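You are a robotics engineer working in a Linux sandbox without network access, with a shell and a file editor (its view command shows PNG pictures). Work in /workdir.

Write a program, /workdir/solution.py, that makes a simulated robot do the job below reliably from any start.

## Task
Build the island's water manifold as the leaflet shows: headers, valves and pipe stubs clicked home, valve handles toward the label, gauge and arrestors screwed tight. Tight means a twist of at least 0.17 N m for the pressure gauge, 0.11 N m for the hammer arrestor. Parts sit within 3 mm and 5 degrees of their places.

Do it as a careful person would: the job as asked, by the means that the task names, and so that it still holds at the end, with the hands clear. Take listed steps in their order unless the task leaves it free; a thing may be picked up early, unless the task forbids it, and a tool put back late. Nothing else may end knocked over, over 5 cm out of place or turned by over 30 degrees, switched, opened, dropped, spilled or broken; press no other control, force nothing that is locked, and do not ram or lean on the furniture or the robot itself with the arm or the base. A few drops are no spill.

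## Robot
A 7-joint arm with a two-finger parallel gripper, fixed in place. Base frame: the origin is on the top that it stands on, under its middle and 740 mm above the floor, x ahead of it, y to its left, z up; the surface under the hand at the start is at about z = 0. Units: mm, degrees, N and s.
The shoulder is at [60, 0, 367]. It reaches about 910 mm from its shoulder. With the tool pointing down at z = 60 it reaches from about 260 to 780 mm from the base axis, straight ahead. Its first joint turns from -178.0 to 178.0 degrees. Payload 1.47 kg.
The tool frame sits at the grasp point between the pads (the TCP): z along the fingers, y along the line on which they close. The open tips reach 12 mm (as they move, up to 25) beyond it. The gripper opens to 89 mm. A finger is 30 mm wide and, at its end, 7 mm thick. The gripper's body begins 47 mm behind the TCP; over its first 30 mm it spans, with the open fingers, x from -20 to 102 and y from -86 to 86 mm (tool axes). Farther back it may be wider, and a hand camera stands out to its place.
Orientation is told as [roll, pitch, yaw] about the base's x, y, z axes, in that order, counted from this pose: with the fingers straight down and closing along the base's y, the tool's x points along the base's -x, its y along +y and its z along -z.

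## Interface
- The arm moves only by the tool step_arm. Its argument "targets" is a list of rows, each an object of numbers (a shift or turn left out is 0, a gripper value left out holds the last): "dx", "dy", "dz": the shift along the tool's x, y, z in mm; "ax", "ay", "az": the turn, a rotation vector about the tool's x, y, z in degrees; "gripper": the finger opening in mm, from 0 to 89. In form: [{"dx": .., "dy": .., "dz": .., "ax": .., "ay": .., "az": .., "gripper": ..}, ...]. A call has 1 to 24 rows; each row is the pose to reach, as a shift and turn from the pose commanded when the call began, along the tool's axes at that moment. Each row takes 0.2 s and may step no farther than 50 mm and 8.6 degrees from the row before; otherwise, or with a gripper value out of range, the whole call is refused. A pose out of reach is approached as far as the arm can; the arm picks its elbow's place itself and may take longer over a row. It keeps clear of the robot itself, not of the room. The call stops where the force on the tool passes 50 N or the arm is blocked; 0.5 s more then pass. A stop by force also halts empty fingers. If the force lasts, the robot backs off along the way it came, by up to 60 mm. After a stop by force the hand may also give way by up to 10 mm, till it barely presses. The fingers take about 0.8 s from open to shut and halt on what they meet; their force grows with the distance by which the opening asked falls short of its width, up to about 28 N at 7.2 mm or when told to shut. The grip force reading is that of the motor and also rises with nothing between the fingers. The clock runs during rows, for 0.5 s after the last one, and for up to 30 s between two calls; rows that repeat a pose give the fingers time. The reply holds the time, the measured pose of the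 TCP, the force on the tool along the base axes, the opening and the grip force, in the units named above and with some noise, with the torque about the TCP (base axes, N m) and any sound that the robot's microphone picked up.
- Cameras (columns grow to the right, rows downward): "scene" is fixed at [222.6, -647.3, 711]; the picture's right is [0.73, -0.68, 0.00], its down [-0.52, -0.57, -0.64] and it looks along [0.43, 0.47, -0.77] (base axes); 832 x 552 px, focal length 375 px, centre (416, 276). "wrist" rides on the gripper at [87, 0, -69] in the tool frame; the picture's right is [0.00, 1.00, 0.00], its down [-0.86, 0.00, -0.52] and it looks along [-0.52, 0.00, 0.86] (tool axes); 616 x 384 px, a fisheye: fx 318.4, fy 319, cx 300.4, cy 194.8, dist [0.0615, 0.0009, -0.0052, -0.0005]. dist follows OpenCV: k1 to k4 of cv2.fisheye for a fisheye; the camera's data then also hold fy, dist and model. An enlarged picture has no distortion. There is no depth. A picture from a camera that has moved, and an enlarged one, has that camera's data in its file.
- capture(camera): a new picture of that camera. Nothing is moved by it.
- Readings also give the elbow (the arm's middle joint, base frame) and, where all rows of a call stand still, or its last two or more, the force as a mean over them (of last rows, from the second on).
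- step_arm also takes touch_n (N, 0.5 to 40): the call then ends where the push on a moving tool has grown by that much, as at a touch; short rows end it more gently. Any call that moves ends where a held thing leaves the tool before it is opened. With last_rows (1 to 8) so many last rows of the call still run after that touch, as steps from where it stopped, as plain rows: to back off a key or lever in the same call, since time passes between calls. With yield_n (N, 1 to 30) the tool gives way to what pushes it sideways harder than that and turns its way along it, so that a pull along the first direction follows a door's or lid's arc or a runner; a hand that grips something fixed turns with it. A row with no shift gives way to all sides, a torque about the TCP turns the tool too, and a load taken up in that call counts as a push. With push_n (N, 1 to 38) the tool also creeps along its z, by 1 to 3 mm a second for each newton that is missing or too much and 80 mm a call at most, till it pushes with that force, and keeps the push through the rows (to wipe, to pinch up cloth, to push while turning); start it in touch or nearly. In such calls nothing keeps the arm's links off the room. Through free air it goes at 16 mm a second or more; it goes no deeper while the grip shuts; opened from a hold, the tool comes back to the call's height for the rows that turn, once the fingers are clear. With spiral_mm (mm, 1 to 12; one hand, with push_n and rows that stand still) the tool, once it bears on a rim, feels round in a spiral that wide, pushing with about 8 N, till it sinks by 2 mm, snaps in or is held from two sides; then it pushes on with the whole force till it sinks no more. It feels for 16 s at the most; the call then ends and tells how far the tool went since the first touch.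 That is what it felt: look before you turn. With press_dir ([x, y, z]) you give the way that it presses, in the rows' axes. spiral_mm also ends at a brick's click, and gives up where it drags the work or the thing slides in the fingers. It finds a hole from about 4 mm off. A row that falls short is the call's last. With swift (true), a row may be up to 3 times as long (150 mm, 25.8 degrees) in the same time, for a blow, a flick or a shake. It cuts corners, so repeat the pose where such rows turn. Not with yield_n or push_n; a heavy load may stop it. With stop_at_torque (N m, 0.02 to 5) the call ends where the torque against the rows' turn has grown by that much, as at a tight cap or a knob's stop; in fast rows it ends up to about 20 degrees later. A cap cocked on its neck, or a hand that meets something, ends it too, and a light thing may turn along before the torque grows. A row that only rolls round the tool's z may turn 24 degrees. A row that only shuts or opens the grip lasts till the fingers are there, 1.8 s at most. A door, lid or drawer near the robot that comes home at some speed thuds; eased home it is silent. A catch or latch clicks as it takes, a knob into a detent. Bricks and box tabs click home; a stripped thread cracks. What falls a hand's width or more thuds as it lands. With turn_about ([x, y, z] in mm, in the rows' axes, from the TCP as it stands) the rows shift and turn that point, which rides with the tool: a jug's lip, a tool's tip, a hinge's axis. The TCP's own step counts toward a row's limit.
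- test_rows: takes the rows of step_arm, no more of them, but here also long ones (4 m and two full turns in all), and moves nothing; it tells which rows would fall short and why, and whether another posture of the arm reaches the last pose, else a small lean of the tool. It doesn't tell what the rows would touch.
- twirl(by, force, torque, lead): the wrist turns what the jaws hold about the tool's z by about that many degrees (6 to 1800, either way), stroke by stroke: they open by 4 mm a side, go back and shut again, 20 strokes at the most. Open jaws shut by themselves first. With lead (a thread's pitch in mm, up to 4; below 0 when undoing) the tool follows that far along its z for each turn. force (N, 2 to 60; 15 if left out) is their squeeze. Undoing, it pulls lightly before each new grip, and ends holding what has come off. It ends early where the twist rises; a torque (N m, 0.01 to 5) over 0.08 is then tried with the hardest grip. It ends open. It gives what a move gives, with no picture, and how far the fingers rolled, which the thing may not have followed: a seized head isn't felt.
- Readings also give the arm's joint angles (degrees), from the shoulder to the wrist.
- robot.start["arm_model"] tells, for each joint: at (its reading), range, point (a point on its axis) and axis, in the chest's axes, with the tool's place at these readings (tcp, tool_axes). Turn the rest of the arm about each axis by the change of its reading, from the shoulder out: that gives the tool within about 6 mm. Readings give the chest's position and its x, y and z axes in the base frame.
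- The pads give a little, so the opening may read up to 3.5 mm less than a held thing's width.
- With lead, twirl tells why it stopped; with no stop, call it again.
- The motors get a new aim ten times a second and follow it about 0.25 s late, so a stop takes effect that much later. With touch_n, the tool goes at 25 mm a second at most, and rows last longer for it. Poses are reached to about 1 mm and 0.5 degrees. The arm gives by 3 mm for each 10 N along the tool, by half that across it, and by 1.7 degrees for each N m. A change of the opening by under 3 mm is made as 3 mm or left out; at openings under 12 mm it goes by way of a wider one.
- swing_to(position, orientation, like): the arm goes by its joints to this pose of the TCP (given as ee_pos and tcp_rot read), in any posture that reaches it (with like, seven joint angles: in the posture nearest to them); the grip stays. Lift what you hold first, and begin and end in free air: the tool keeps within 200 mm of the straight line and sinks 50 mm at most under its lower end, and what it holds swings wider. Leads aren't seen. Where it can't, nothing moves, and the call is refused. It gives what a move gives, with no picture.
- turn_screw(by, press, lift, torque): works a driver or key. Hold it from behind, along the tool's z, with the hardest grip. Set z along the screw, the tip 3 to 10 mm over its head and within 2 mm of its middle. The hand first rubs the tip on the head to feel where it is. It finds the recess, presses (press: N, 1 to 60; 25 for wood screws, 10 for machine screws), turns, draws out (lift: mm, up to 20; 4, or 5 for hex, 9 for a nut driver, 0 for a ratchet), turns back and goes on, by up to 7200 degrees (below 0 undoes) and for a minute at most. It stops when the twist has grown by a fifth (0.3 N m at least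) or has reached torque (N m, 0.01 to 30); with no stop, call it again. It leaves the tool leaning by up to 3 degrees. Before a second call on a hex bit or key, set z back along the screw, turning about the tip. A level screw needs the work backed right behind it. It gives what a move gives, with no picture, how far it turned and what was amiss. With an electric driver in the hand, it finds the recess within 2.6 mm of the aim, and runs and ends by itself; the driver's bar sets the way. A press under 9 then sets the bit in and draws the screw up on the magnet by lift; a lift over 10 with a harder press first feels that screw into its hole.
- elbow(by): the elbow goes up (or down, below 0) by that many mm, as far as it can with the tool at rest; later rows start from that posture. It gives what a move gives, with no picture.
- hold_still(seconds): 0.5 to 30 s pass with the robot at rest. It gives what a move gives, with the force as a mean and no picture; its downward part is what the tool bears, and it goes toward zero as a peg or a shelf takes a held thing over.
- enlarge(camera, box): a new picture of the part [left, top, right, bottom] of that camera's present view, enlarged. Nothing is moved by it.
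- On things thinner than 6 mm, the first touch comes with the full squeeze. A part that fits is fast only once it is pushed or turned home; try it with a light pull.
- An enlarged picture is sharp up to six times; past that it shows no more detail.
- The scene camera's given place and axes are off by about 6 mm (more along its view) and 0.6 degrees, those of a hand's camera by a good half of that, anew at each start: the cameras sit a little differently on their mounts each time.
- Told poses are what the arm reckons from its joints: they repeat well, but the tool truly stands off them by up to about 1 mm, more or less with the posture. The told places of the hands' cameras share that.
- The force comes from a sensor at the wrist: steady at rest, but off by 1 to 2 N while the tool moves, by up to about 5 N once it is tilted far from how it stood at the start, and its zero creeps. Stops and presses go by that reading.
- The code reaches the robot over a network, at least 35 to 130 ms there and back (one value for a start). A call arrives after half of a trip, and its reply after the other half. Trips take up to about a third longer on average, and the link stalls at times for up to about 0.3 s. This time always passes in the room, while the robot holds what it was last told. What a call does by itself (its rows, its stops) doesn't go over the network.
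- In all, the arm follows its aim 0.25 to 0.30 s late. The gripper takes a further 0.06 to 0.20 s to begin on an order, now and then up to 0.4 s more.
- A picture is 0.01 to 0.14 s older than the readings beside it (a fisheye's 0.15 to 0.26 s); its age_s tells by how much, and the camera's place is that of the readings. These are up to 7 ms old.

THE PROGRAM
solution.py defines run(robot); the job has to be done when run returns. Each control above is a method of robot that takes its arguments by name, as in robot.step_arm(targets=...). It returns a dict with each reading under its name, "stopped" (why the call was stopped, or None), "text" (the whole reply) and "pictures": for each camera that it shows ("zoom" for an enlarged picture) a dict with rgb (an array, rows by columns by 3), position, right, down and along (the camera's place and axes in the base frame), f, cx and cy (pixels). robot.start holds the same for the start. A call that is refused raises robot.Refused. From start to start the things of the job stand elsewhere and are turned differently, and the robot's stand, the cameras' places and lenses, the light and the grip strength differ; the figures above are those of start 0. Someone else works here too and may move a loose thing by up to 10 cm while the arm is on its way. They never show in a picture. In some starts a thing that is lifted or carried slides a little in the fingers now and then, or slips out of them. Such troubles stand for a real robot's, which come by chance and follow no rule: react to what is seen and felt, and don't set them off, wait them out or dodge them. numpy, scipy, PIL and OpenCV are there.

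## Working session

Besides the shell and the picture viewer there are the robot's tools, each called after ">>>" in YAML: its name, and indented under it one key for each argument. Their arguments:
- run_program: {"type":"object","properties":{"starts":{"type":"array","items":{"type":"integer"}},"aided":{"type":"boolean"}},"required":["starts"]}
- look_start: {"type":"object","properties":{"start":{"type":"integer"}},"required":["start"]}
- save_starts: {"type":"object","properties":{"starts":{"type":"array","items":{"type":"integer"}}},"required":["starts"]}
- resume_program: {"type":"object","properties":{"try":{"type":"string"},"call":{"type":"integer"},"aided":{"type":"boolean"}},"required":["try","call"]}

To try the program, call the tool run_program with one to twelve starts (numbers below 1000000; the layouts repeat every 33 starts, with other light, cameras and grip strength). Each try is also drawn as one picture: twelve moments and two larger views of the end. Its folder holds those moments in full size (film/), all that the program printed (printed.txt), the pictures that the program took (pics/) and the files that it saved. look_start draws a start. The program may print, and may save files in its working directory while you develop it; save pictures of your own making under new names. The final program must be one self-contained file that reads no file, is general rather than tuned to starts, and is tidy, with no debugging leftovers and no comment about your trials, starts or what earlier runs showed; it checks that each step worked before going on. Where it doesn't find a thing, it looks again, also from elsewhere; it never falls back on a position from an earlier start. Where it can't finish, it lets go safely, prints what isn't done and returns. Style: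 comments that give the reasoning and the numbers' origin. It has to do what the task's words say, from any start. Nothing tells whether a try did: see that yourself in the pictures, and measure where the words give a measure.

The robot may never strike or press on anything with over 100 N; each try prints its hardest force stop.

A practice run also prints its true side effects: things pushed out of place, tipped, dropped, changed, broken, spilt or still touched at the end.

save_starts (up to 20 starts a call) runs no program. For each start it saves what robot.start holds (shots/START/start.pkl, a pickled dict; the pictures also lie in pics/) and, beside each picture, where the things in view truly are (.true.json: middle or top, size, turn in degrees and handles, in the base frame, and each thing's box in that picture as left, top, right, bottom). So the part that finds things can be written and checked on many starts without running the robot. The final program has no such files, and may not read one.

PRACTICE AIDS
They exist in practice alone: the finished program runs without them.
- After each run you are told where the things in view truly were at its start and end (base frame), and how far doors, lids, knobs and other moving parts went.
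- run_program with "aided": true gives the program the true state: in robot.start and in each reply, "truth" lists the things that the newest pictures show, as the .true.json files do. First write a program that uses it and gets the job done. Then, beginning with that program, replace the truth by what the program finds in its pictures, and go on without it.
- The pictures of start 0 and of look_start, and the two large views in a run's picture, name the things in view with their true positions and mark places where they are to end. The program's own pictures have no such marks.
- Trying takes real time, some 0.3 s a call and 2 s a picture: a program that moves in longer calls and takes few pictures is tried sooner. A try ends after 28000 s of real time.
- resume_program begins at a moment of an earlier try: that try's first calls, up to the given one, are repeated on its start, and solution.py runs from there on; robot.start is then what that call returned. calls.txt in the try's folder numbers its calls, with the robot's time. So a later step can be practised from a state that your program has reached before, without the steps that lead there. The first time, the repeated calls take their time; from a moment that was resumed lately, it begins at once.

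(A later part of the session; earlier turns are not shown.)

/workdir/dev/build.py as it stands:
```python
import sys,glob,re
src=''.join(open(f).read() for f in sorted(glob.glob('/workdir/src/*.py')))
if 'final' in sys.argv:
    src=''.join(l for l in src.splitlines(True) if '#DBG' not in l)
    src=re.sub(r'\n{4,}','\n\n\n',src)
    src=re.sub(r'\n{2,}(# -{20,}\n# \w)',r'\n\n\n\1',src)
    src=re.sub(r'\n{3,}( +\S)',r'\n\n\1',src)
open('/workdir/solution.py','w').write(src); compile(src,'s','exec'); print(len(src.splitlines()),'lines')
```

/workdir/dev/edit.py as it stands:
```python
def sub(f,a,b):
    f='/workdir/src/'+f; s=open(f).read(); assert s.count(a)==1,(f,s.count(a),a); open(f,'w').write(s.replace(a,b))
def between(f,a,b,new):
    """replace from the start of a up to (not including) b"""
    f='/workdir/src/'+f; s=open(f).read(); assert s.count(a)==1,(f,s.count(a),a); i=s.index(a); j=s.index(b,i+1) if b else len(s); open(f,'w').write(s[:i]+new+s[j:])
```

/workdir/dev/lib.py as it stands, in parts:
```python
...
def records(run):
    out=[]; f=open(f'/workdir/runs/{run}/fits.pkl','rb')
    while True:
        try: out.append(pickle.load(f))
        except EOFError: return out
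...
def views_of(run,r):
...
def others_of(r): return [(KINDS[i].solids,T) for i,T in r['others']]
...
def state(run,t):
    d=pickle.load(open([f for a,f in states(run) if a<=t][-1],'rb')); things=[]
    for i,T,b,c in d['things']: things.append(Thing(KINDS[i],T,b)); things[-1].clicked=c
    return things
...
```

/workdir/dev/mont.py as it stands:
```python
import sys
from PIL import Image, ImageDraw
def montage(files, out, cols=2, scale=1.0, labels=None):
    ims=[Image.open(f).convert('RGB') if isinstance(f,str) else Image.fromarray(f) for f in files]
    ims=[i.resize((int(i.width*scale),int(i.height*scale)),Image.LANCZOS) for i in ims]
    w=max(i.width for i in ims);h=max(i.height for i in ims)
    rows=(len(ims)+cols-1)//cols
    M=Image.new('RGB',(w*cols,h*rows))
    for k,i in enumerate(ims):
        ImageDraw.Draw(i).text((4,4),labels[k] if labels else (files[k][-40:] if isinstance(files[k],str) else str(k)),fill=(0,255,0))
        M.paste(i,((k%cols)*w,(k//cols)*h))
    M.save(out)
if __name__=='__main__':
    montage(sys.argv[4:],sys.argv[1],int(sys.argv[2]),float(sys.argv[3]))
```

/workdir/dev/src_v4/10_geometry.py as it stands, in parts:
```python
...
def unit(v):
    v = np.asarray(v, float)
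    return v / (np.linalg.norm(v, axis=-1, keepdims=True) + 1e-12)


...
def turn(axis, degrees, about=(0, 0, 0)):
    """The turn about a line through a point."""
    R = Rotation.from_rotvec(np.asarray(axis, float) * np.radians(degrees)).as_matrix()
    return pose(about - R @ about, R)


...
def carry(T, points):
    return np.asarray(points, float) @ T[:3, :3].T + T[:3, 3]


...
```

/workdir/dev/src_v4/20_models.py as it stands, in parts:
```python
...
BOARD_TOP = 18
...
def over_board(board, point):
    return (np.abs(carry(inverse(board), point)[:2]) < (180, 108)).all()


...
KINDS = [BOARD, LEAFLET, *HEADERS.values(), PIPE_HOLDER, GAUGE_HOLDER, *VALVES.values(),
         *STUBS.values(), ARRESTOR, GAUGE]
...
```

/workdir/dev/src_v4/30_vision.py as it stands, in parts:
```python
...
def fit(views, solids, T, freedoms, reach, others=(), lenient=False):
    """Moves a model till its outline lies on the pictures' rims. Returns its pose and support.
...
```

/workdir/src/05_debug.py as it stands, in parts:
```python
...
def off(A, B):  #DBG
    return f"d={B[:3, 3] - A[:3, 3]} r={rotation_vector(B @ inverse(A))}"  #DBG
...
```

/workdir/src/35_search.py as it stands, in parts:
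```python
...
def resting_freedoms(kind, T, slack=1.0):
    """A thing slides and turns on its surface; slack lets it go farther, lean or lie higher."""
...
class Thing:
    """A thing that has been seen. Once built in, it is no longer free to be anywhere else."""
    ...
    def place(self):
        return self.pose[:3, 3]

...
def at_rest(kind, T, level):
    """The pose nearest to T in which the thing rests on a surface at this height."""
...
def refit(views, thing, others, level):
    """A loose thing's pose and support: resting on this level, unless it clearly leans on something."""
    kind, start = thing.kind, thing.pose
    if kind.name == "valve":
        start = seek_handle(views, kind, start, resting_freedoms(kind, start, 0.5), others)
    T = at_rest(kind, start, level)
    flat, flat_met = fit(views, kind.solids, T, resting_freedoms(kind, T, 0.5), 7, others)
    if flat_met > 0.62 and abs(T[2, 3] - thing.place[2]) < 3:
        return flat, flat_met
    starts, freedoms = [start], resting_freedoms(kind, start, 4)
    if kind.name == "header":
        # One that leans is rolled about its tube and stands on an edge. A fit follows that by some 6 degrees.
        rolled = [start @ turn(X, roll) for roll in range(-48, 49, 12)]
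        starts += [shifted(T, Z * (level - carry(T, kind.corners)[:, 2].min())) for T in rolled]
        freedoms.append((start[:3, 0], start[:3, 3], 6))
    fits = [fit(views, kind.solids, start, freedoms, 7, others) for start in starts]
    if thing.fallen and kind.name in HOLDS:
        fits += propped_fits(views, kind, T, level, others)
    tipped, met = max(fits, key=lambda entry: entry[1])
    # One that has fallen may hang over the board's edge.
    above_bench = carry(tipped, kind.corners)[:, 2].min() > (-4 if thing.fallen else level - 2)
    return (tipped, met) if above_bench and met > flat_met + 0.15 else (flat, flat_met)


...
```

```bash
cd /workdir && cat > /tmp/t1.py <<'E'
from lib import *
import lib
lib.note=lambda *a,**k:None
run='074_start832261'
R=records(run)
for i in (37,58,65,86,87,92,107,112,135,141,161,162,171,172,181,182,191,193,202,210):
    r=R[i]; V=views_of(run,r); kind=KINDS[r['kind']]; others=others_of(r); start=r['T']
    board=state(run,1000)[0]
    level=BOARD_TOP*over_board(board.pose,start[:3,3])
    T=at_rest(kind,start,level); t0=time.process_time()
    flat,fm=fit(V,kind.solids,T,resting_freedoms(kind,T,.5),7,others)
    fr=resting_freedoms(kind,start,4)+[(start[:3,0],start[:3,3],6)]
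    out=[]
    for p in (0,-6,6,-12,12):
        s=turn(unit(np.cross(Z,start[:3,0])),p,start[:3,3])@start
        F,m=fit(V,kind.solids,s,fr,7,others)
        out.append((round(m,2),round(float(np.degrees(np.arcsin(F[2,0]))),1),round(float(F[2,3]),1),round(float(carry(F,kind.corners)[:,2].min()),1)))
    print(i,kind,len(V),'level',level,'flat',round(fm,2),round(flat[2,3],1),[tuple(map(float,o)) for o in out],round(time.process_time()-t0,1))
E
dev/py /tmp/t1.py
```

```text
37 red header 2 level 0 flat 0.3 19.8 [(0.76, -16.4, 47.6, -0.4), (0.76, -16.0, 47.2, 0.1), (0.76, -16.8, 47.8, -0.8), (0.76, -15.5, 46.9, 0.7), (0.74, -17.4, 48.3, -1.5)] 1.0
58 red header 2 level 0 flat 0.37 19.8 [(0.86, -11.0, 36.3, -1.1), (0.86, -10.9, 36.3, -1.0), (0.86, -11.1, 36.3, -1.3), (0.86, -10.8, 36.3, -0.7), (0.85, -11.2, 36.4, -1.4)] 1.0
65 red header 2 level 0 flat 0.82 20.9 [(0.8, 0.0, 20.1, -1.0), (0.8, 0.2, 20.0, -1.2), (0.81, -0.1, 20.1, -1.1), (0.79, 0.3, 19.9, -1.4), (0.8, -0.3, 20.2, -1.2)] 0.9
86 red header 2 level 0 flat 0.82 19.8 [(0.83, -0.1, 20.5, 0.4), (0.83, 0.3, 20.4, 0.2), (0.82, -0.6, 20.6, -0.0), (0.82, 0.9, 20.3, -0.3), (0.8, -1.1, 20.8, -0.4)] 1.0
87 red header 1 level 0 flat 0.73 19.9 [(0.8, -0.3, 20.8, 0.3), (0.8, -0.2, 21.0, 0.7), (0.8, -0.5, 20.6, -0.1), (0.61, 1.2, 21.4, 0.1), (0.81, -0.7, 20.2, -0.7)] 0.5
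92 red header 2 level 0 flat 0.88 21.0 [(0.89, -0.6, 20.7, -1.2), (0.87, -0.0, 20.7, -0.5), (0.9, -1.2, 20.8, -1.9), (0.85, 0.6, 20.7, -1.2), (0.88, -1.7, 20.6, -2.8)] 0.8
107 red header 2 level 0 flat 0.31 41.0 [(0.6, -8.4, 44.9, -10.4), (0.59, -7.5, 44.6, -9.3), (0.59, -9.5, 45.0, -12.0), (0.52, -6.3, 43.7, -8.2), (0.59, -10.6, 44.9, -14.0)] 1.1
112 red header 1 level 0 flat 0.45 41.0 [(0.85, -9.3, 46.8, -2.7), (0.82, -7.9, 46.3, -1.1), (0.82, -9.9, 47.1, -3.4), (0.76, -6.9, 45.6, -0.3), (0.8, -10.6, 47.4, -4.1)] 0.5
135 red header 2 level 0 flat 0.37 19.8 [(0.46, -5.1, 23.0, -7.5), (0.4, -1.9, 20.2, -2.5), (0.49, -7.4, 24.5, -9.0), (0.36, 7.1, 19.3, -8.2), (0.47, -9.6, 25.6, -10.5)] 0.8
141 red header 2 level 0 flat 0.88 20.9 [(0.9, -0.5, 20.6, -1.1), (0.89, -0.2, 20.5, -0.9), (0.89, -0.7, 20.6, -1.4), (0.88, -0.1, 20.5, -0.8), (0.89, -0.9, 20.6, -1.6)] 0.7
161 red header 2 level 18 flat 0.68 37.9 [(0.79, -0.2, 39.5, 16.7), (0.8, 0.1, 39.4, 16.8), (0.79, -0.5, 39.6, 16.5), (0.8, 0.5, 39.5, 16.4), (0.8, -0.9, 39.8, 16.2)] 0.8
162 red header 1 level 18 flat 0.39 37.8 [(0.65, 0.7, 39.5, 16.5), (0.61, 0.9, 39.4, 16.1), (0.63, 0.1, 39.7, 17.3), (0.19, 7.4, 37.6, 9.5), (0.41, -3.0, 39.6, 15.3)] 0.4
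171 blue header 2 level 0 flat 0.74 21.0 [(0.75, 0.0, 20.6, -0.5), (0.74, 0.3, 20.8, -0.7), (0.74, -0.2, 20.4, -1.0), (0.73, 0.7, 21.0, -1.1), (0.73, -0.5, 20.2, -1.8)] 0.7
172 blue header 1 level 0 flat 0.89 21.0 [(0.9, 0.3, 20.5, -1.1), (0.88, 0.7, 19.9, -2.3), (0.86, -0.2, 21.2, -0.4), (0.43, 10.9, 21.0, -19.7), (0.43, -10.0, 20.7, -20.8)] 0.4
181 blue header 2 level 0 flat 0.71 19.8 [(0.72, 0.6, 19.6, -1.4), (0.72, 0.9, 19.4, -2.1), (0.71, 0.3, 19.8, -0.7), (0.71, 1.4, 19.0, -3.1), (0.71, 0.0, 20.0, -0.1)] 0.7
182 blue header 1 level 0 flat 0.81 19.8 [(0.82, -0.3, 20.1, -0.2), (0.82, -0.1, 20.4, 0.5), (0.8, -0.5, 19.7, -1.1), (0.32, 8.9, 19.6, -16.3), (0.78, -0.8, 19.2, -2.1)] 0.4
191 blue header 2 level 0 flat 0.72 21.0 [(0.75, 0.0, 21.4, -0.1), (0.76, 0.2, 21.6, -0.3), (0.74, -0.2, 21.3, -0.6), (0.75, 0.5, 21.7, -0.6), (0.73, -0.4, 21.1, -1.1)] 0.9
193 blue header 2 level 0 flat 0.62 21.1 [(0.69, 0.1, 21.9, 0.6), (0.69, 0.2, 21.9, 0.5), (0.68, 0.0, 21.8, 0.7), (0.44, 3.2, 19.6, -7.9), (0.53, -1.3, 20.0, -3.6)] 0.9
202 red header 2 level 0 flat 0.86 19.7 [(0.85, -0.2, 19.3, -0.8), (0.85, 0.0, 19.3, -0.6), (0.86, -0.5, 19.4, -1.2), (0.84, 0.3, 19.2, -0.9), (0.84, -0.6, 19.4, -1.4)] 0.7
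210 red header 2 level 0 flat 0.9 20.9 [(0.89, 0.2, 20.4, -1.2), (0.89, 0.4, 20.4, -1.4), (0.89, 0.1, 20.5, -1.0), (0.89, 0.5, 20.4, -1.5), (0.89, -0.0, 20.5, -0.9)] 0.7
```

```bash
cd /workdir && cat > /tmp/e1.py <<'E'
from edit import *
sub('35_search.py','''    if flat_met > 0.62 and abs(T[2, 3] - thing.place[2]) < 3:
        return flat, flat_met
''','''    # A header that leans by 10 degrees still shows two thirds of a flat one's outline.
    enough, margin = (0.78, 0.08) if thing.fallen and kind.name == "header" else (0.62, 0.15)
    if flat_met > enough and abs(T[2, 3] - thing.place[2]) < 3:
        return flat, flat_met
''')
sub('35_search.py','met > flat_met + 0.15 else','met > flat_met + margin else')
E
dev/py /tmp/e1.py
cat > /tmp/t2.py <<'E'
from lib import *
import lib
lib.note=lambda *a,**k:None
run='074_start832261'
R=records(run); board=state(run,1000)[0]
for i,r in enumerate(R):
    kind=KINDS[r['kind']]
    if r['tag']!='confirm' or kind.name!='header' or (kind.colour=='blue' and i<165): continue
    V=views_of(run,r); others=others_of(r); th=Thing(kind,r['T'],fallen=True); t0=time.process_time()
    F,m=refit(V,th,others,BOARD_TOP*over_board(board.pose,th.place))
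    print(i,kind,len(V),round(r['met'],2),'->',round(m,2),off(r['fitted'],F),round(time.process_time()-t0,1))
E
dev/py /tmp/t2.py; sed -n 150,300p src/50_planning.py
```

```text
2 red header 3 0.74 -> 0.74 d=[0. 0. 0.] r=[ 0. -0.  0.] 2.7
33 red header 1 0.82 -> 0.82 d=[0. 0. 0.] r=[-0. -0.  0.] 1.0
37 red header 2 0.77 -> 0.77 d=[0. 0. 0.] r=[ 0. -0.  0.] 1.9
39 red header 1 0.71 -> 0.71 d=[0. 0. 0.] r=[-0. -0.  0.] 0.9
40 red header 2 0.74 -> 0.74 d=[0. 0. 0.] r=[ 0. -0.  0.] 1.9
58 red header 2 0.87 -> 0.87 d=[0. 0. 0.] r=[-0.  0. -0.] 1.7
59 red header 1 0.85 -> 0.85 d=[0. 0. 0.] r=[ 0.  0. -0.] 0.8
60 red header 2 0.82 -> 0.82 d=[0. 0. 0.] r=[ 0. -0. -0.] 1.7
65 red header 2 0.82 -> 0.82 d=[0. 0. 0.] r=[0. 0. 0.] 0.1
66 red header 1 0.83 -> 0.83 d=[0. 0. 0.] r=[0. 0. 0.] 0.1
67 red header 2 0.79 -> 0.79 d=[0. 0. 0.] r=[0. 0. 0.] 0.1
86 red header 2 0.82 -> 0.82 d=[0. 0. 0.] r=[0. 0. 0.] 0.1
87 red header 1 0.73 -> 0.73 d=[0. 0. 0.] r=[0. 0. 0.] 0.9
88 red header 2 0.79 -> 0.79 d=[0. 0. 0.] r=[0. 0. 0.] 0.1
92 red header 2 0.88 -> 0.88 d=[0. 0. 0.] r=[0. 0. 0.] 0.1
93 red header 1 0.89 -> 0.89 d=[0. 0. 0.] r=[0. 0. 0.] 0.1
94 red header 2 0.82 -> 0.82 d=[0. 0. 0.] r=[0. 0. 0.] 0.1
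107 red header 2 0.84 -> 0.84 d=[0. 0. 0.] r=[0. 0. 0.] 1.9
112 red header 1 0.87 -> 0.87 d=[0. 0. 0.] r=[0. 0. 0.] 1.1
121 red header 2 0.0 -> 0.0 d=[0. 0. 0.] r=[0. 0. 0.] 2.0
135 red header 2 0.79 -> 0.79 d=[0. 0. 0.] r=[0. 0. 0.] 1.6
136 red header 1 0.76 -> 0.76 d=[0. 0. 0.] r=[0. 0. 0.] 0.8
137 red header 2 0.79 -> 0.79 d=[0. 0. 0.] r=[0. 0. 0.] 1.6
141 red header 2 0.88 -> 0.88 d=[0. 0. 0.] r=[0. 0. 0.] 0.1
142 red header 1 0.97 -> 0.97 d=[0. 0. 0.] r=[0. 0. 0.] 0.1
143 red header 2 0.92 -> 0.92 d=[0. 0. 0.] r=[0. 0. 0.] 0.1
161 red header 2 0.68 -> 0.81 d=[-0.5 -0.1  2.8] r=[-3.4  9.8 -0.2] 1.6
162 red header 1 0.65 -> 0.65 d=[0. 0. 0.] r=[0. 0. 0.] 0.9
165 blue header 1 0.82 -> 0.82 d=[0. 0. 0.] r=[0. 0. 0.] 0.1
166 blue header 2 0.74 -> 0.74 d=[0. 0. 0.] r=[0. 0. 0.] 1.4
171 blue header 2 0.74 -> 0.74 d=[0. 0. 0.] r=[0. 0. 0.] 1.3
172 blue header 1 0.89 -> 0.89 d=[0. 0. 0.] r=[0. 0. 0.] 0.1
173 blue header 2 0.75 -> 0.75 d=[0. 0. 0.] r=[0. 0. 0.] 1.4
181 blue header 2 0.71 -> 0.71 d=[0. 0. 0.] r=[0. 0. 0.] 1.4
182 blue header 1 0.81 -> 0.81 d=[0. 0. 0.] r=[0. 0. 0.] 0.1
183 blue header 2 0.75 -> 0.75 d=[0. 0. 0.] r=[0. 0. 0.] 1.4
191 blue header 2 0.72 -> 0.72 d=[0. 0. 0.] r=[0. 0. 0.] 1.8
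192 blue header 1 0.73 -> 0.73 d=[0. 0. 0.] r=[0. 0. 0.] 0.9
193 blue header 2 0.62 -> 0.62 d=[0. 0. 0.] r=[0. 0. 0.] 1.7
202 red header 2 0.86 -> 0.86 d=[0. 0. 0.] r=[0. 0. 0.] 0.1
203 red header 1 0.81 -> 0.81 d=[0. 0. 0.] r=[0. 0. 0.] 0.1
204 red header 2 0.79 -> 0.79 d=[0. 0. 0.] r=[0. 0. 0.] 0.1
210 red header 2 0.9 -> 0.9 d=[0. 0. 0.] r=[0. 0. 0.] 0.1
211 red header 1 0.9 -> 0.9 d=[0. 0. 0.] r=[0. 0. 0.] 0.1
212 red header 2 0.84 -> 0.84 d=[0. 0. 0.] r=[0. 0. 0.] 0.1
            pick = self.stance(thing.pose @ grasp.pose, grasp.width)
            if pick and (not best or grasp.cost + pick.cost < best[0] - 0.3) and leaves_room(thing, pick):
                put = self.put(grasp, goals, pick.joints)
                if put and (not best or grasp.cost + pick.cost + put[0] < best[0]):
                    best = (grasp.cost + pick.cost + put[0], grasp, pick, put[1])
        return best

    def pressing(self, point, opening, tilts, mishaps):
        """The stance for the fingertips on a point, at one of these (tilt, cost) pairs; or None."""
        best, stir = (np.inf, None), np.random.default_rng(mishaps)
        for tilt, cost in tilts:
            for side, roll in itertools.product(range(0, 360 if tilt else 1, 60), range(0, 360, 30)):
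                tip = pose(point) @ turn(heading(side), tilt) @ frame((0, 0, 0), -Z, heading(roll))
                own = cost + min(mishaps, 2) * 2 * stir.random()
                stance = self.stance(tip @ pose(-Z * fingertip(opening)), opening - 6) if own < best[0] else None
                if stance and own + stance.cost < best[0]:
                    best = (own + stance.cost, stance)
        return best[1]

    def rolling(self, thing):
        """For rolling a part away from a wall along which it lies: (stance, stroke, the part's shift) or None.

        The shut fingertips bear on it with their 30 mm wide ends, along which it rolls as far as
        along the bench. They lean, so that the edge that trails stays clear over the wall.
        """
        if not thing.kind.round or abs(thing.pose[2, 2]) > 0.2:
            return None
        across, radius = unit(np.cross(thing.pose[:3, 2], Z)), HOLDS[thing.kind.name][0] / 2
        free = [way for way in (across, -across)
                if all(self.gaps(thing.points + way * far, 2).min() == 2 for far in (9, 18))]
        if len(free) != 1:
            return None
        away, best = free[0], (np.inf, None)
        for tilt, trailing, flip in itertools.product((6, 20), (25, 16, 10, 6), (1, -1)):
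            lean = turn(np.cross(Z, away), tilt)[:3, :3]
            ahead, up, length = lean @ away, lean @ Z, min(trailing - 3, 20)
            T = frame(thing.place + up * (radius + fingertip(0)) + ahead * (15 - trailing), -up, flip * ahead)
            stances = [self.stance(shifted(T, (away + ahead) * rolled), -6) for rolled in (0, length)]
            if all(stances):
                cost = max(stance.cost for stance in stances) + tilt / 20 - length / 4
                if cost < best[0]:
                    best = (cost, (stances[0], (away + ahead) * length, away * length))
        return best[1]

    def stroke(self, T, width):
        """For screwing in what the tool holds at T: (start pose, posture above it, angle) or None."""
        opening = round(width + 10)
        turned = {spin: T @ turn(Z, spin) for spin in range(0, 360, 15)}
        costs = {spin: self.hand_cost(turned[spin], opening, Z) for spin in turned}
        best = None
        for first, angle in itertools.product(turned, (150, 120, 90, 60, 30)):
            cost = max(costs[(first + spin) % 360] for spin in range(0, angle + 1, 15)) + (150 - angle) / 40
            if cost >= (best[0] if best else np.inf):
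                continue
            options = postures(turned[first])
            efforts = np.max([self.efforts(options + np.eye(7)[6] * angle * share, opening)
                              for share in (0, 0.5, 1)], axis=0)
            effort, above = self.way_in(options, efforts, shifted(turned[first], Z * 45), opening)
            if cost + effort < (best[0] if best else np.inf):
                best = (cost + effort, turned[first], above, angle)
        return best and best[1:]

    def swivel(self, thing, angle, closing=None):
        """For turning a built-in part about z, with the fingers closing along this line if any: the stance, or None."""
        best = (np.inf, None)
        for grasp in grasps(thing):
            if grasp.cost > best[0] - 0.5:
                break
            if closing is not None and abs((thing.pose @ grasp.pose)[:3, 1] @ closing) < 0.9:
                continue
            stances = []
            for spin in np.linspace(0, angle, int(abs(angle) / 8) + 2):
                stances.append(self.stance(turn(Z, spin, thing.place) @ thing.pose @ grasp.pose, grasp.width))
                if not stances[-1] or np.abs(stances[-1].joints - stances[0].joints).max() > 60 + abs(angle):
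                    break
            else:
                cost = grasp.cost + max(stance.cost for stance in stances)
                if cost < best[0] and leaves_room(thing, stances[0]):
                    best = (cost, stances[0])
        return best[1]

    def free_spots(self, near):
        """The six best places on the bench to set something down: roomy, in easy reach, near."""
        grid = np.stack(np.meshgrid(np.arange(-470, 471, 30), np.arange(-240, 301, 30), [0]), -1)
        spots = carry(self.board, grid.reshape(-1, 3)) * (1, 1, 0)
        room = cKDTree(self.tree.data[:, :2]).query(spots[:, :2])[0]
        # 440 mm from the shoulder is about the middle of the arm's reach with the fingers down.
        reach = np.linalg.norm((spots - SHOULDER)[:, :2], axis=1)
        worth = (np.minimum(room, 160) - np.maximum(np.abs(reach - 440) - 100, 0)
                 - 0.05 * np.linalg.norm(spots - near, axis=1))
        chosen = []
        for _ in range(6):
            chosen.append(spots[worth.argmax()])
            worth[np.linalg.norm(spots - chosen[-1], axis=1) < 110] = -np.inf
        return chosen

    def perches(self, kind, spot):
        """The poses in which a thing has room to be set down at a spot."""
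        poses = [pose(spot) @ turn(Z, yaw) @ rest for rest in kind.perches for yaw in range(0, 360, 30)]
        return [T for T in poses if self.gaps(carry(T, kind.points), 25).min() == 25]

    def layover(self, thing, goals):
        """The best transfer to a spot on the bench, from which the thing can go on to the goals.

        Returns it with the (cost, pose) pairs of that spot, or None. Where no spot leads on, the
        cost is over DEAD_END and the choice is left to chance: another one may lead on from there.
        """
        kind, best, stir = thing.kind, None, np.random.default_rng(thing.mishaps)
        for spot in self.free_spots(thing.place):
            places = []
            for T in self.perches(kind, spot):
                onward = self.transfer(Thing(kind, T), goals, first=True) if goals else (0,)
                cost = onward[0] if onward else DEAD_END + 5 * stir.random()
                places.append((cost, T))
                # A header is rolled a quarter turn at a time: from its back to its side, and on to its feet.
                if kind.name == "header" and (onward if T[2, 2] > 0.9 else thing.pose[2, 2] < -0.3):
                    # Let go short of that, it drops the rest of the way; it would stay leaning at 37 degrees.
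                    for lean in (-22, -14, 14, 22):
                        leaning = kind.resting(pose(rotation=T[:3, :3]) @ turn(X, lean))
                        places.append((cost + abs(lean) / 20, pose(spot) @ leaning))
            plan = self.transfer(thing, places)
            if plan and (not best or plan[0] < best[0][0]):
                best = plan, places
            if best and best[0][0] < 7:
                break
        return best

    def way_out(self, thing, tool, width):
        """The shifts that bring a held thing out from under the plate, if it lies there."""
        points = thing.points

        def gap(shifts):
            return min(PLATE.outside(points + shift).min() for shift in shifts)

        upward = np.outer(range(0, 105, 15), Z)
        if gap(upward) >= 3:
            return []
        least = min(3, gap([0]) - 0.5)  # a thing that leans on the plate must only come no closer
        hand = carry(tool, np.vstack(hand_points(round(width), True)))
        options = []
        for lift, length, bearing in itertools.product((26, 12, 2), (25, 50, 90, 140), range(0, 360, 30)):
            slide = Z * lift + heading(bearing) * length
            if gap(upward + slide - heading(bearing) * 8) < 3 or gap(np.linspace(Z * lift, slide, 12)) < least:
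                continue
            path = [slide - heading(bearing) * length * share for share in (0.7, 0.35, 0)]
            if min(self.gaps(hand + shift, 5).min() for shift in path) == 5 and len(postures(shifted(tool, slide))):
                brushed = sum((self.gaps(points + shift, 3) < 3).sum() for shift in path)
                options.append((length + 5 * brushed - lift, lift, tuple(slide)))
        return [Z * min(options)[1], np.array(min(options)[2])] if options else None

    def route(self, start, end, width, load):
```

```bash
cd /workdir && python3 dev/build.py && cmp RESUME dev/resume_pile.txt
```

```text
2886 lines
```

>>> resume_program:
  try: "072_start832261"
  call: 79

```text
start 832261: the program ran to its end; ended at 1438 s after 430 calls; force stops 0; side effects: none; picture: runs/075_start832261/film.png
truly, at the start (base frame, mm): cold header middle [264.0, 206.0, 31.0], turned 5.0 degrees; hot header middle [281.0, 291.0, 31.0], turned -5.0 degrees; hammer arrestor middle [425.0, 334.0, 13.0], turned -109.0 degrees; hammer arrestor middle [396.0, 95.0, 13.0], turned 77.0 degrees; pressure gauge middle [315.0, 505.0, 26.0], turned -64.0 degrees; blue valve middle [136.0, -546.0, 13.0], turned -15.0 degrees; blue valve middle [350.0, -398.0, 13.0], turned -126.0 degrees; blue valve middle [86.0, -259.0, 13.0], turned 20.0 degrees; red valve middle [419.0, -90.0, 13.0], turned 31.0 degrees; red valve middle [460.0, -393.0, 13.0], turned -175.0 degrees; blue pipe stub middle [220.0, -475.0, 48.0], turned -90.0 degrees; blue pipe stub middle [320.0, -475.0, 48.0], turned -90.0 degrees; blue pipe stub middle [420.0, -475.0, 48.0], turned -90.0 degrees; red pipe stub middle [270.0, -475.0, 48.0], turned -90.0 degrees; red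 pipe stub middle [370.0, -475.0, 48.0], turned -90.0 degrees; pipe holder middle [320.0, -475.0, 15.0], turned -90.0 degrees
truly, at the end (base frame, mm): cold header middle [264.0, 208.0, 31.0], turned 6.0 degrees; hot header middle [206.0, -160.0, 39.0], turned -78.0 degrees; hammer arrestor middle [425.0, 334.0, 13.0], turned -109.0 degrees; hammer arrestor middle [381.0, 75.0, 13.0], turned 11.0 degrees; pressure gauge middle [315.0, 505.0, 26.0], turned -64.0 degrees; blue valve middle [136.0, -546.0, 13.0], turned -15.0 degrees; blue valve middle [350.0, -398.0, 13.0], turned -126.0 degrees; blue valve middle [86.0, -259.0, 13.0], turned 20.0 degrees; red valve middle [419.0, -90.0, 13.0], turned 31.0 degrees; red valve middle [460.0, -393.0, 13.0], turned -175.0 degrees; blue pipe stub middle [220.0, -475.0, 48.0], turned -90.0 degrees; blue pipe stub middle [320.0, -475.0, 48.0], turned -90.0 degrees; blue pipe stub middle [420.0, -475.0, 48.0], turned -90.0 degrees; red pipe stub middle [270.0, -475.0, 48.0], turned -90.0 degrees; red pipe stub middle [370.0, -475.0, 48.0], turned -90.0 degrees; manifold leaflet middle [577.0, -112.0, 133.0], turned -90.0 degrees
[('blue header', False, 12), ('red header', False, 12)]
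```

```bash
cd /workdir; cut -c1-170 runs/075_start832261/log.txt | grep -v "candidate\|collars\|merits" | tail -n +14
```

```text
scene 0.97 [ 6.3 -0.3 -2.7] [2.5 1.9 1.4]
board [255.5 -61.7  17.8] -90.02 grey [102. 100.  98.] [105. 100.  94.]
lost sight of red header [338.9 180.1  48.1]
found red header 0 of 1
lost sight of arrestor [392.2  77.8  12.5]
found red header 1 of 1 [340. 180.  48.]
found arrestor 0 of 1
found arrestor 1 of 1 [392.  79.  12.]
FOUND red header [339.9 180.1  48.8] x [0.76, -0.58, -0.31] z [-0.44, -0.8, 0.42] raised True t 275.00
plan red header [340.  180.5  48. ] 2.90 t 282.20
  pick red header [340.2 181.   48.9] alone d=[-0.2  0.9  0.9] r=[ 2.7 -1.4 -1.1] both d=[0.1 0.5 0.9] r=[ 2.5 -1.2 -0.9]
  gripped 28.10 of 28.40 aim [-0.3 -0.4  0.2] F [0.3 0.1 1. ] tilt 44.71 open 34
  sight board 0.92 d=[0.1 0.5 0.3] r=[0. 0. 0.]
  hold red header still 276.22 0.87 d=[0.9 0.3 0.8] r=[ 0.6 -1.6 -0.2]
OVER SEAT red header t 328.40
STAGED DROP red header on gauge holder [265.2 414.8  84. ] t 339.00
lost sight of red header [265.9 414.7  84.3]
found red header 0 of 1
found red header 1 of 1 [274. 421.  34.]
FOUND red header [274.  421.1  33.7] x [0.8, -0.57, 0.18] z [-0.15, 0.11, 0.98] raised True t 356.20
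plan red header [273.7 420.6  34.1] 1.26 t 369.70
  pick red header [274.2 421.1  33.6] alone d=[ 0.8  0.6 -0.6] r=[ 0.5 -1.1  0.1] both d=[ 0.5  0.5 -0.5] r=[ 0.5 -1.2  0.1]
  gripped 28.10 of 28.40 aim [-0.4  0.2  0.4] F [-0.2  0.1  0.4] tilt 23.78 open 39
  sight board 0.93 d=[0.3 0.4 0.5] r=[0. 0. 0.]
  hold red header still 282.92 0.87 d=[ 1.1 -0.3  0.5] r=[-0.8 -0.8  0.2]
OVER SEAT red header t 401.90
STAGED DROP red header on board [358.9  49.3 101.8] t 409.90
lost sight of red header [358.8  49.3 101.9]
found red header 1 of 1 [316.  75.  38.]
FOUND red header [315.9  75.5  37.9] x [0.05, -1.0, 0.01] z [-1.0, -0.05, 0.0] raised True t 422.90
plan red header [316.7  75.   37.9] None t 431.10
  layover (np.float64(7.2), array([ 15.7, 378.4,  26.9]))
  pick red header [316.7  75.2  39.9] alone d=[0.1 0.1 2.1] r=[-1.3  0.  -0.1] both d=[-0.1  0.1  2. ] r=[-1.5 -0.4 -0.1]
  gripped 27.60 of 28.40 aim [-0.4 -0.5  0.6] F [ 0.5 -0.3  0.8] tilt 25.05 open 39
   refused [ 40.6   0.4  13.5 140.  123.9 -24.6  12.9] [ 48.2   9.1   9.1 132.8 100.9   1.5  41.5] it found no way ther
  hold red header still 171.46 0.87 d=[0.6 0.3 0.1] r=[-1.2  0.6  1.9]
   ! 510.20 step_arm {'touch_n': 4} {'stopped': 'stopped in row 11: the force on the tool changed by as much as was asked; the commanded po'}
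  set down red header [ 29.4 380.7  37.7] short by 0.46 [-0.7 -0.6 -3.2]
plan red header [ 21.9 379.6  20.9] 1.11 t 524.00
  pick red header [ 21.5 379.6  21. ] alone d=[-0.5  0.   0.1] r=[-0.  -0.1  0. ] both d=[-0.4 -0.   0. ] r=[ 0.  -0.1  0.1]
  gripped 28.30 of 28.40 aim [ 0.1  0.8 -0.4] F [-0.2 -0.4  0.6] tilt 0.11 open 34
  sight board 0.89 d=[-0.1  0.4  0.3] r=[0. 0. 0.]
  hold red header still 285.84 0.84 d=[ 0.9 -0.2 -0. ] r=[-0.2 -1.8  0. ]
OVER SEAT red header t 556.50
STAGED DROP red header on header [352.  212.4 122. ] t 564.50
lost sight of red header [351.9 212.3 121.4]
lost sight of arrestor [390.4  79.2  12.3]
found red header 0 of 1
found arrestor 1 of 1 [379.  72.  12.]
found red header 1 of 1 [344. 180.  49.]
FOUND red header [344.4 179.8  48.8] x [0.78, -0.55, -0.3] z [-0.58, -0.82, -0.02] raised True t 586.30
plan red header [344.3 179.8  48.6] 5.51 t 602.40
  layover (np.float64(4.8), array([ 45.7, 408.4,  25.2]))
  pick red header [344.1 179.7  49.2] alone d=[ 0.3  1.1 -0.4] r=[1.1 0.1 0.4] both d=[-0.2 -0.   0.6] r=[ 0.   0.1 -0. ]
  gripped 28.30 of 28.40 aim [-0.4 -0.1 -0.5] F [-0.1 -0.3  1.1] tilt 55.54 open 34
  sight board 0.93 d=[-0.   0.5  0.1] r=[0. 0. 0.]
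  hold red header still 318.75 0.78 d=[-0.   0.2 -0.8] r=[ 0.1  0.1 -0.2]
OVER SEAT red header t 668.70
STAGED DROP red header on board [ 210.2 -140.5  101.8] t 675.40
lost sight of red header [ 210.4 -140.3  102. ]
found red header 1 of 1 [ 215. -161.   38.]
plan red header [ 215.2 -160.6   41.4] None t 698.50
  layover None
SETBACK red header the hand can't get at the red header t 698.50
plan red header [ 215.2 -160.9   40.8] None t 734.20
  layover None
SETBACK red header the hand can't get at the red header t 734.20
plan red header [ 215.9 -160.7   40.7] None t 771.40
  layover None
SETBACK red header the hand can't get at the red header t 771.40
plan red header [ 215.2 -159.7   40.7] None t 810.70
  layover None
SETBACK red header the hand can't get at the red header t 810.70
plan red header [ 215.4 -160.6   40.1] None t 846.90
  layover None
SETBACK red header the hand can't get at the red header t 846.90
plan red header [ 215.9 -160.6   40.9] None t 884.20
  layover None
SETBACK red header the hand can't get at the red header t 884.20
SETBACK blue header the red header is in the way and can't be moved t 919.50
SETBACK blue header the red header is in the way and can't be moved t 944.10
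SETBACK blue header the red header is in the way and can't be moved t 970.20
SETBACK blue header the red header is in the way and can't be moved t 996.10
SETBACK blue header the red header is in the way and can't be moved t 1021.50
SETBACK blue header the red header is in the way and can't be moved t 1048.90
SETBACK blue header the red header is in the way and can't be moved t 1077.50
SETBACK blue header the red header is in the way and can't be moved t 1101.40
SETBACK blue header the red header is in the way and can't be moved t 1127.40
SETBACK blue header the red header is in the way and can't be moved t 1153.50
SETBACK blue header the red header is in the way and can't be moved t 1178.10
SETBACK blue header the red header is in the way and can't be moved t 1207.90
plan red header [ 215.7 -160.6   41. ] None t 1225.00
  layover None
SETBACK red header the hand can't get at the red header t 1225.00
plan red header [ 215.4 -160.6   41.1] None t 1260.60
  layover None
SETBACK red header the hand can't get at the red header t 1260.60
plan red header [ 215.6 -160.7   40.7] None t 1296.70
  layover None
SETBACK red header the hand can't get at the red header t 1296.70
plan red header [ 215.5 -160.5   42. ] None t 1332.90
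  layover None
SETBACK red header the hand can't get at the red header t 1332.90
plan red header [ 215.1 -160.5   41.5] None t 1369.30
  layover None
SETBACK red header the hand can't get at the red header t 1369.30
plan red header [ 215.4 -160.8   40.5] None t 1405.30
  layover None
SETBACK red header the hand can't get at the red header t 1405.30
END t 1437.80 cpu 2516.40 MB 529
```

View /workdir/runs/075_start832261/film.png

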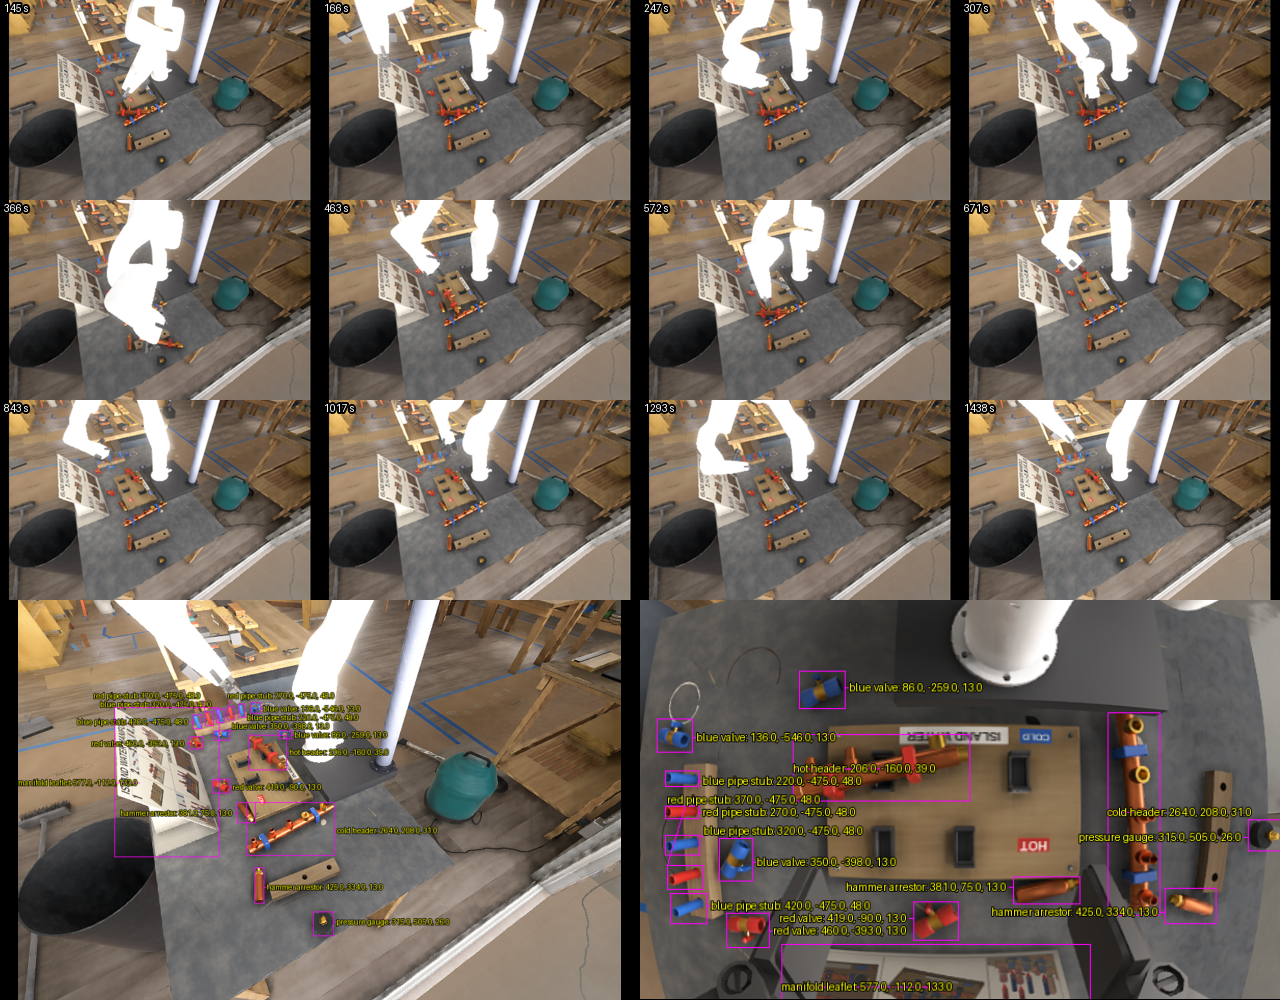

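```bash
cd /workdir && sed -n 1,156p src/50_planning.py; cat src/45_grasps.py; ls runs/075_start832261
```

```text
# ---------------------------------------------------------------------------------------------
# Planning
# ---------------------------------------------------------------------------------------------

LIFT = 70  # straight moves to and from a thing are this long
SIDE_LIMIT = 700  # the bench ends 600 mm each side of the board; a wall and a next bench follow
DEAD_END = 20  # a cost above that of any transfer that leads to the goal
STAND_POINTS = np.vstack([solid.surface(9) for solid in STAND])
# The arm as balls that enclose it in the fixed camera's pictures: (frame of forward(), centre, radius).
ARM_BALLS = [(1, (0, 0, 0), 72), (1, (-70, 0, 70), 60), (1, (-77, 0, 150), 55), (1, (-77, 0, 230), 55),
             (2, (0, 0, 0), 62), (2, (-76, 0, 0), 58), (2, (-76, 0, 45), 46)]
# The two ends of the shoulder's housing, and how near to them the robot lets the last five balls come.
HOUSING, HOUSING_ROOM = np.array([(0, 80, 0), (0, -65, 0)]), np.array([128, 128, 128, 82, 82])


@functools.cache
def hand_points(width, coarse=False):
    """Points on the fingers, and on the rest of the hand, in the tool frame."""
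    shapes = finger_shapes(width)
    return (np.vstack([solid.surface(9 if coarse else 3) for solid in shapes[:4]]),
            np.vstack([solid.surface(18 if coarse else 9) for solid in shapes[4:] + HAND_BODY]))


@functools.cache
def own_tree(kind):
    return cKDTree(kind.points)


def leaves_room(thing, stance):
    """Whether the hand is clear of the thing's other parts, at this stance and on its way there."""
    for out in (0, 10, 20, 30, 40):
        own = inverse(thing.pose) @ shifted(stance.tool, stance.way * out)
        for points, room in zip(hand_points(stance.opening), (1.5, 5)):
            if own_tree(thing.kind).query(carry(own, points), distance_upper_bound=room)[0].min() < room:
                return False
    return True


class Stance:
    """A pose of the tool at a thing, with the opening, the way out and the posture at its end."""

    def __init__(self, tool, opening, way, joints, cost):
        self.tool, self.opening, self.way, self.joints, self.cost = tool, opening, way, joints, cost

    @property
    def above(self):
        return shifted(self.tool, self.way * LIFT)


class Space:
    """What the robot has to keep clear of: the things, its own stand, the bench and the sides."""

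    def __init__(self, things, floor=0):
        self.things, self.floor = things, floor
        self.board = next((thing.pose for thing in things if thing.kind is BOARD), None)
        self.tree = cKDTree(np.vstack([STAND_POINTS] + [thing.points for thing in things]))
        self.known = {}

    def gaps(self, points, limit):
        """Each point's distance from all but the bench, up to the limit."""
        gaps = np.minimum(self.tree.query(points, distance_upper_bound=limit)[0], limit)
        if self.board is not None:
            gaps = np.minimum(gaps, SIDE_LIMIT - np.abs((points - self.board[:3, 3]) @ self.board[:3, 0]))
        return gaps

    def arm_gaps(self, joints, held):
        """For rows of joint angles: the arm's distance from all else, and from these points of the hand."""
        frames = forward(joints)
        centres = np.stack([frames[k, :, :3, :3] @ centre + frames[k, :, :3, 3] for k, centre, _ in ARM_BALLS], 1)
        radii = np.array([radius for _, _, radius in ARM_BALLS])
        gaps = (np.minimum(self.gaps(centres, 130), centres[..., 2] - self.floor) - radii).min(1)
        upper_arm = SHOULDER + np.linspace(0, 1, 5)[:, None] * (frames[1, :, None, :3, 3] - SHOULDER)
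        links = np.concatenate([upper_arm, centres[:, 1:4]], 1) - frames[0, :, None, :3, 3]
        own = cKDTree(held).query(links @ frames[0, :, :3, :3])[0].min(1) - 58
        ends = SHOULDER + HOUSING @ about(2, -np.radians(np.atleast_2d(joints)[:, 0]))
        housing = np.linalg.norm(centres[:, None, 2:] - ends[:, :, None], axis=3) - HOUSING_ROOM
        return np.min([gaps, own, housing.min((1, 2))], axis=0)

    def efforts(self, joints, width):
        """For rows of joint angles: the cost of their strain and of lack of room; inf if they won't do."""
        gaps = self.arm_gaps(joints, hand_points(width, True)[1]) if len(joints) else np.zeros(0)
        return np.where(allowed(joints) & (gaps > 5), strain(joints) + 2 * ramp(gaps, 30, 5) ** 2, np.inf)

    def way_in(self, options, efforts, above, width):
        """Of postures at a thing, the cheapest that follows on from one at the pose above. Its cost and that one."""
        higher = postures(above) if np.isfinite(efforts).any() else []
        if len(higher):
            apart = np.abs(higher[:, None] - options).max(2)
            costs = np.maximum(self.efforts(higher, width), efforts[apart.argmin(1)]) + apart.min(1) / 100
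            costs[apart.min(1) > 45] = np.inf
            return costs.min(), higher[costs.argmin()]
        return np.inf, None

    def hand_cost(self, T, width, way):
        """0 where the hand has ample room all the way out from this pose, inf where it has none.

        Poses are reached to 1 mm, so the fingers need 1.5 mm; the body, which is modelled roughly, needs 5.
        """
        fingers, body = (carry(T, points) for points in hand_points(width))
        if fingers[:, 2].min() < 1.2 or body[:, 2].min() < 6:
            return np.inf
        finger_gap, body_gap = 4.5, 16
        for out in (0, 12, 30, 50, LIFT):
            finger_gap = min(finger_gap, self.gaps(fingers + out * way, finger_gap).min())
            body_gap = min(body_gap, self.gaps(body + out * way, body_gap).min())
            if finger_gap < 1.5 or body_gap < 5:
                return np.inf
        return 2 * ramp(finger_gap, 4.5, 1.5) ** 2 + 2 * ramp(body_gap, 16, 5) ** 2

    def stance(self, T, width):
        """How the hand can close on, or let go of, something this wide at T; None if it can't."""
        key = (width, T.round(1).tobytes())
            self.known[key] = None
            way = unit(Z - T[:3, 1] * T[2, 1])  # as near to straight up as the fingers allow
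            tight, wide = round(width + 6), min(round(width + 11), 89)  # a thing's place is good to 2 mm
            # Wide fingers forgive more, but only the tight ones show that nothing else lies between.
            if self.hand_cost(T, tight, way) < np.inf:
                cost, opening = min((self.hand_cost(T, wide, way), wide), (self.hand_cost(T, tight, way), tight))
                options = postures(T)
                effort, joints = self.way_in(options, self.efforts(options, opening), shifted(T, way * LIFT), opening)
                if effort < np.inf:
                    self.known[key] = Stance(T, opening, way, joints, cost + effort)

    def put(self, grasp, goals, joints=None):
        """The best (cost, goal, stance) for a thing in this grasp, of (cost, pose) goals; or None."""
        best = None
        for cost, goal in sorted(goals, key=lambda entry: entry[0]):
            if best and cost >= best[0] - 0.3:
                break
            T = goal @ grasp.pose
            stance = self.stance(T, grasp.width) if T[2, 2] < -0.25 else None
            if stance:
                # Turning the wrist over needs a high, wide swing, which is best done empty-handed.
                swing = 0 if joints is None else np.abs(stance.joints - joints)[2:6].max() / 120
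                if not best or cost + stance.cost + swing < best[0]:
                    best = (cost + stance.cost + swing, goal, stance)
        return best

    def transfer(self, thing, goals, first=False):
        """The best (cost, grasp, stance, goal) that takes a thing to a goal in one go, or None."""
        best = None
        for grasp in grasps(thing):
            if best and (first or grasp.cost > best[0] - 0.5):
                break
            if not any((goal @ grasp.pose)[2, 2] < -0.25 for _, goal in goals):
                continue
            pick = self.stance(thing.pose @ grasp.pose, grasp.width)
            if pick and (not best or grasp.cost + pick.cost < best[0] - 0.3) and leaves_room(thing, pick):
                put = self.put(grasp, goals, pick.joints)
                if put and (not best or grasp.cost + pick.cost + put[0] < best[0]):
                    best = (grasp.cost + pick.cost + put[0], grasp, pick, put[1])
        return best


# ---------------------------------------------------------------------------------------------
# Grasps
# ---------------------------------------------------------------------------------------------

class Grasp:
    """The tool's pose in a thing's frame, the width that it closes on, and how poor a hold it is."""

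    def __init__(self, T, width, cost):
        self.pose, self.width, self.cost = T, width, cost


# Holds on round parts: the tool's slant from the part's axis, the height of the fingertips'
# middle on that axis, and a cost. A lying part has to be stood up, so its best holds slant by
# 50 to 60 degrees: the hand then clears both the bench and the header. On a valve the fingers
# stay on the cuff, over the handle. A stub's last hold is for one whose end alone can be reached.
HOLDS = {
    "valve": (26.3, [(0, 12, 0), (25, 15, 0.3), (40, 18, 0.8), (50, 19.5, 0.3), (60, 21, 0), (70, 22.5, 0.3),
                     (90, 23.5, 0.5)]),
    "stub": (16, [(0, 27, 0), (20, 25, 0.2), (35, 22, 0.4), (50, 18, 0.6), (60, 12, 0.8), (90, 0, 1), (30, 33, 2.5)]),
    "arrestor": (25, [(0, 29, 0), (25, 26, 0.2), (40, 12, 0.5), (50, 5, 0), (50, 22, 0.4), (60, 8, 0.1),
                      (60, 24, 0.5), (60, -10, 0.5), (70, 10, 0.5), (90, 5, 0.5), (90, 28, 1), (90, -12, 1),
                      (115, 8, 1), (130, 8, 1), (180, -14, 1)]),
    "gauge": (50.8, [(0, 13, 0), (20, 11, 0.1), (35, 10, 0.2), (50, 10, 0.4), (65, 11, 0.7), (90, 12, 1),
                     (120, 12, 0.5), (130, 11, 0.5), (150, 10, 0.5), (180, 8, 0.5)]),
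}


def slanted(slant, height, depth, width, flip):
    """A hold on a cylinder about z, from its +x side; the tips' middle is depth past the axis."""
    tip = turn(Y, slant) @ frame((0, 0, 0), -Z, flip * X)
    return pose((-depth, 0, height)) @ tip @ pose(-Z * fingertip(width))


def round_grasps(kind, T):
    """Holds from all sides of a round part; of one that lies, only those from above."""
    width, holds = HOLDS[kind.name]
    ends = (UPRIGHT, END_OVER_END) if kind.two_ended else (UPRIGHT,)
    holds = list(itertools.product(ends, holds, (1, -1)))
    if abs(T[2, 2]) > 0.9:
        return [Grasp(end @ turn(Z, side) @ slanted(slant, height, 1.5 if slant % 180 else 0, width, flip), width, cost)
                for end, (slant, height, cost), flip in holds for side in range(0, 360 if slant % 180 else 180, 18)]
    # A part on the board may jut out over its edge, where the fingers can go deeper.
    found, floors = [], (0, BOARD_TOP) if carry(T, kind.corners)[:, 2].min() > BOARD_TOP - 4 else (0,)

    def add(end, side, hold, width, cost, spare):
        """Draws the hold back, by spare at most, till the fingers stay 2.2 mm over what lies under them."""
        turned = end @ turn(Z, azimuth((T @ end)[2, :3]) + side)
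        tips = np.vstack([solid.corners for opening in (width, width + 8) for solid in finger_shapes(opening)])
        for floor in floors:
            back = max(0, floor + 2.2 - carry(T @ turned @ hold, tips)[:, 2].min()) / (T @ turned)[2, 0]
            if back < spare:
                found.append(Grasp(turned @ pose(X * back) @ hold, width, cost + 2 * ramp(back / spare, 0.5, 1)))

    for (end, (slant, height, cost), flip), side in itertools.product(holds, (0, -10, 10, -20, 20, -30, 30)):
        # The lower corner of a tip, 15 mm from its middle, has to pass the axis by 2 mm.
        spare = 2 + 15 * abs(np.cos(np.radians(slant)))
        add(end, side, slanted(slant, height, 4, width, flip), width, cost + abs(side) / 30, spare)
    if kind.two_ended:
        # One that lies along a wall, or far out, can still be taken by its two ends.
        length = np.ptp(kind.corners[:, 2])
        for side, aside, flip in itertools.product(range(-48, 49, 8), (0, -7, 7, -12, 12), (1, -1)):
            hold = frame((fingertip(length) - 8, aside, 0), -X, flip * Y)
            add(UPRIGHT, side, hold, length, length / 60 + abs(aside) / 15 + abs(side) / 60, width / 2 + 1)
    return found


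@functools.cache
def header_grasps(kind):
    """Holds on the tube. Its weight and its two clips both have their middle near x = 5."""
    rolls = [0, 180] + [side * roll for roll in (20, 38, 52, 62, 75, 90, 128, 150) for side in (-1, 1)]
    found = []
    for x, roll, pitch, depth, flip in itertools.product(
            (5, -6, -18, 18, 30, 41, 55, -35), rolls, (0, -20, 20, -35, 35), (10, 6, 3), (1, -1)):
        # The farther the tips pass the axis, the safer the hold; but slanting ones soon meet the bench.
        if (depth == 10 and abs(roll) + abs(pitch) > 20) or (depth == 3 and roll % 90 == 0):
            continue
        hold = turn(X, roll) @ turn(Y, -90) @ slanted(90 + pitch, -x, depth, 28.4, flip)
        # The camera can't make out what comes nearer than 45 mm.
        near = np.linalg.norm(kind.points - carry(hold, CAMERA[:3, 3]), axis=1).min()
        cost = abs(x - 5) / 30 + abs(pitch) / 40 + abs(roll) / 50 + ramp(near, 45, 25) + ramp(depth, 10, 2) ** 2
        found.append(Grasp(hold, 28.4, cost))
    return found


def grasps(thing):
    """The grasps of a thing that come from above, the firmest first.

    After mishaps with the thing their order is stirred, so that a poor grasp is not tried for ever.
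    """
    kind, T = thing.kind, thing.pose
    found, stir = [], np.random.default_rng(thing.mishaps)
    for grasp in header_grasps(kind) if kind.name == "header" else round_grasps(kind, T):
        tilt = angle_between((T @ grasp.pose)[:3, 2], -Z)
        if tilt < 62:
            cost = grasp.cost + ramp(tilt, 42, 62) + min(thing.mishaps, 2) * stir.random()
            found.append(Grasp(grasp.pose, grasp.width, cost))
    return sorted(found, key=lambda grasp: grasp.cost)
calls.txt
film
film.png
fits.pkl
fits.txt
log.txt
looks.pkl
pics
printed.txt
solution.py
state_1021.5.pkl
state_1048.9.pkl
state_1077.5.pkl
state_1101.4.pkl
state_1127.4.pkl
state_1153.5.pkl
state_1178.1.pkl
state_1207.9.pkl
state_1225.0.pkl
state_1260.6.pkl
state_1296.7.pkl
state_1332.9.pkl
state_1369.3.pkl
state_681.6.pkl
state_698.5.pkl
state_734.2.pkl
state_771.4.pkl
state_810.7.pkl
state_846.9.pkl
state_884.2.pkl
state_919.5.pkl
state_944.1.pkl
state_970.2.pkl
state_996.1.pkl
things.pkl
trace.txt
```

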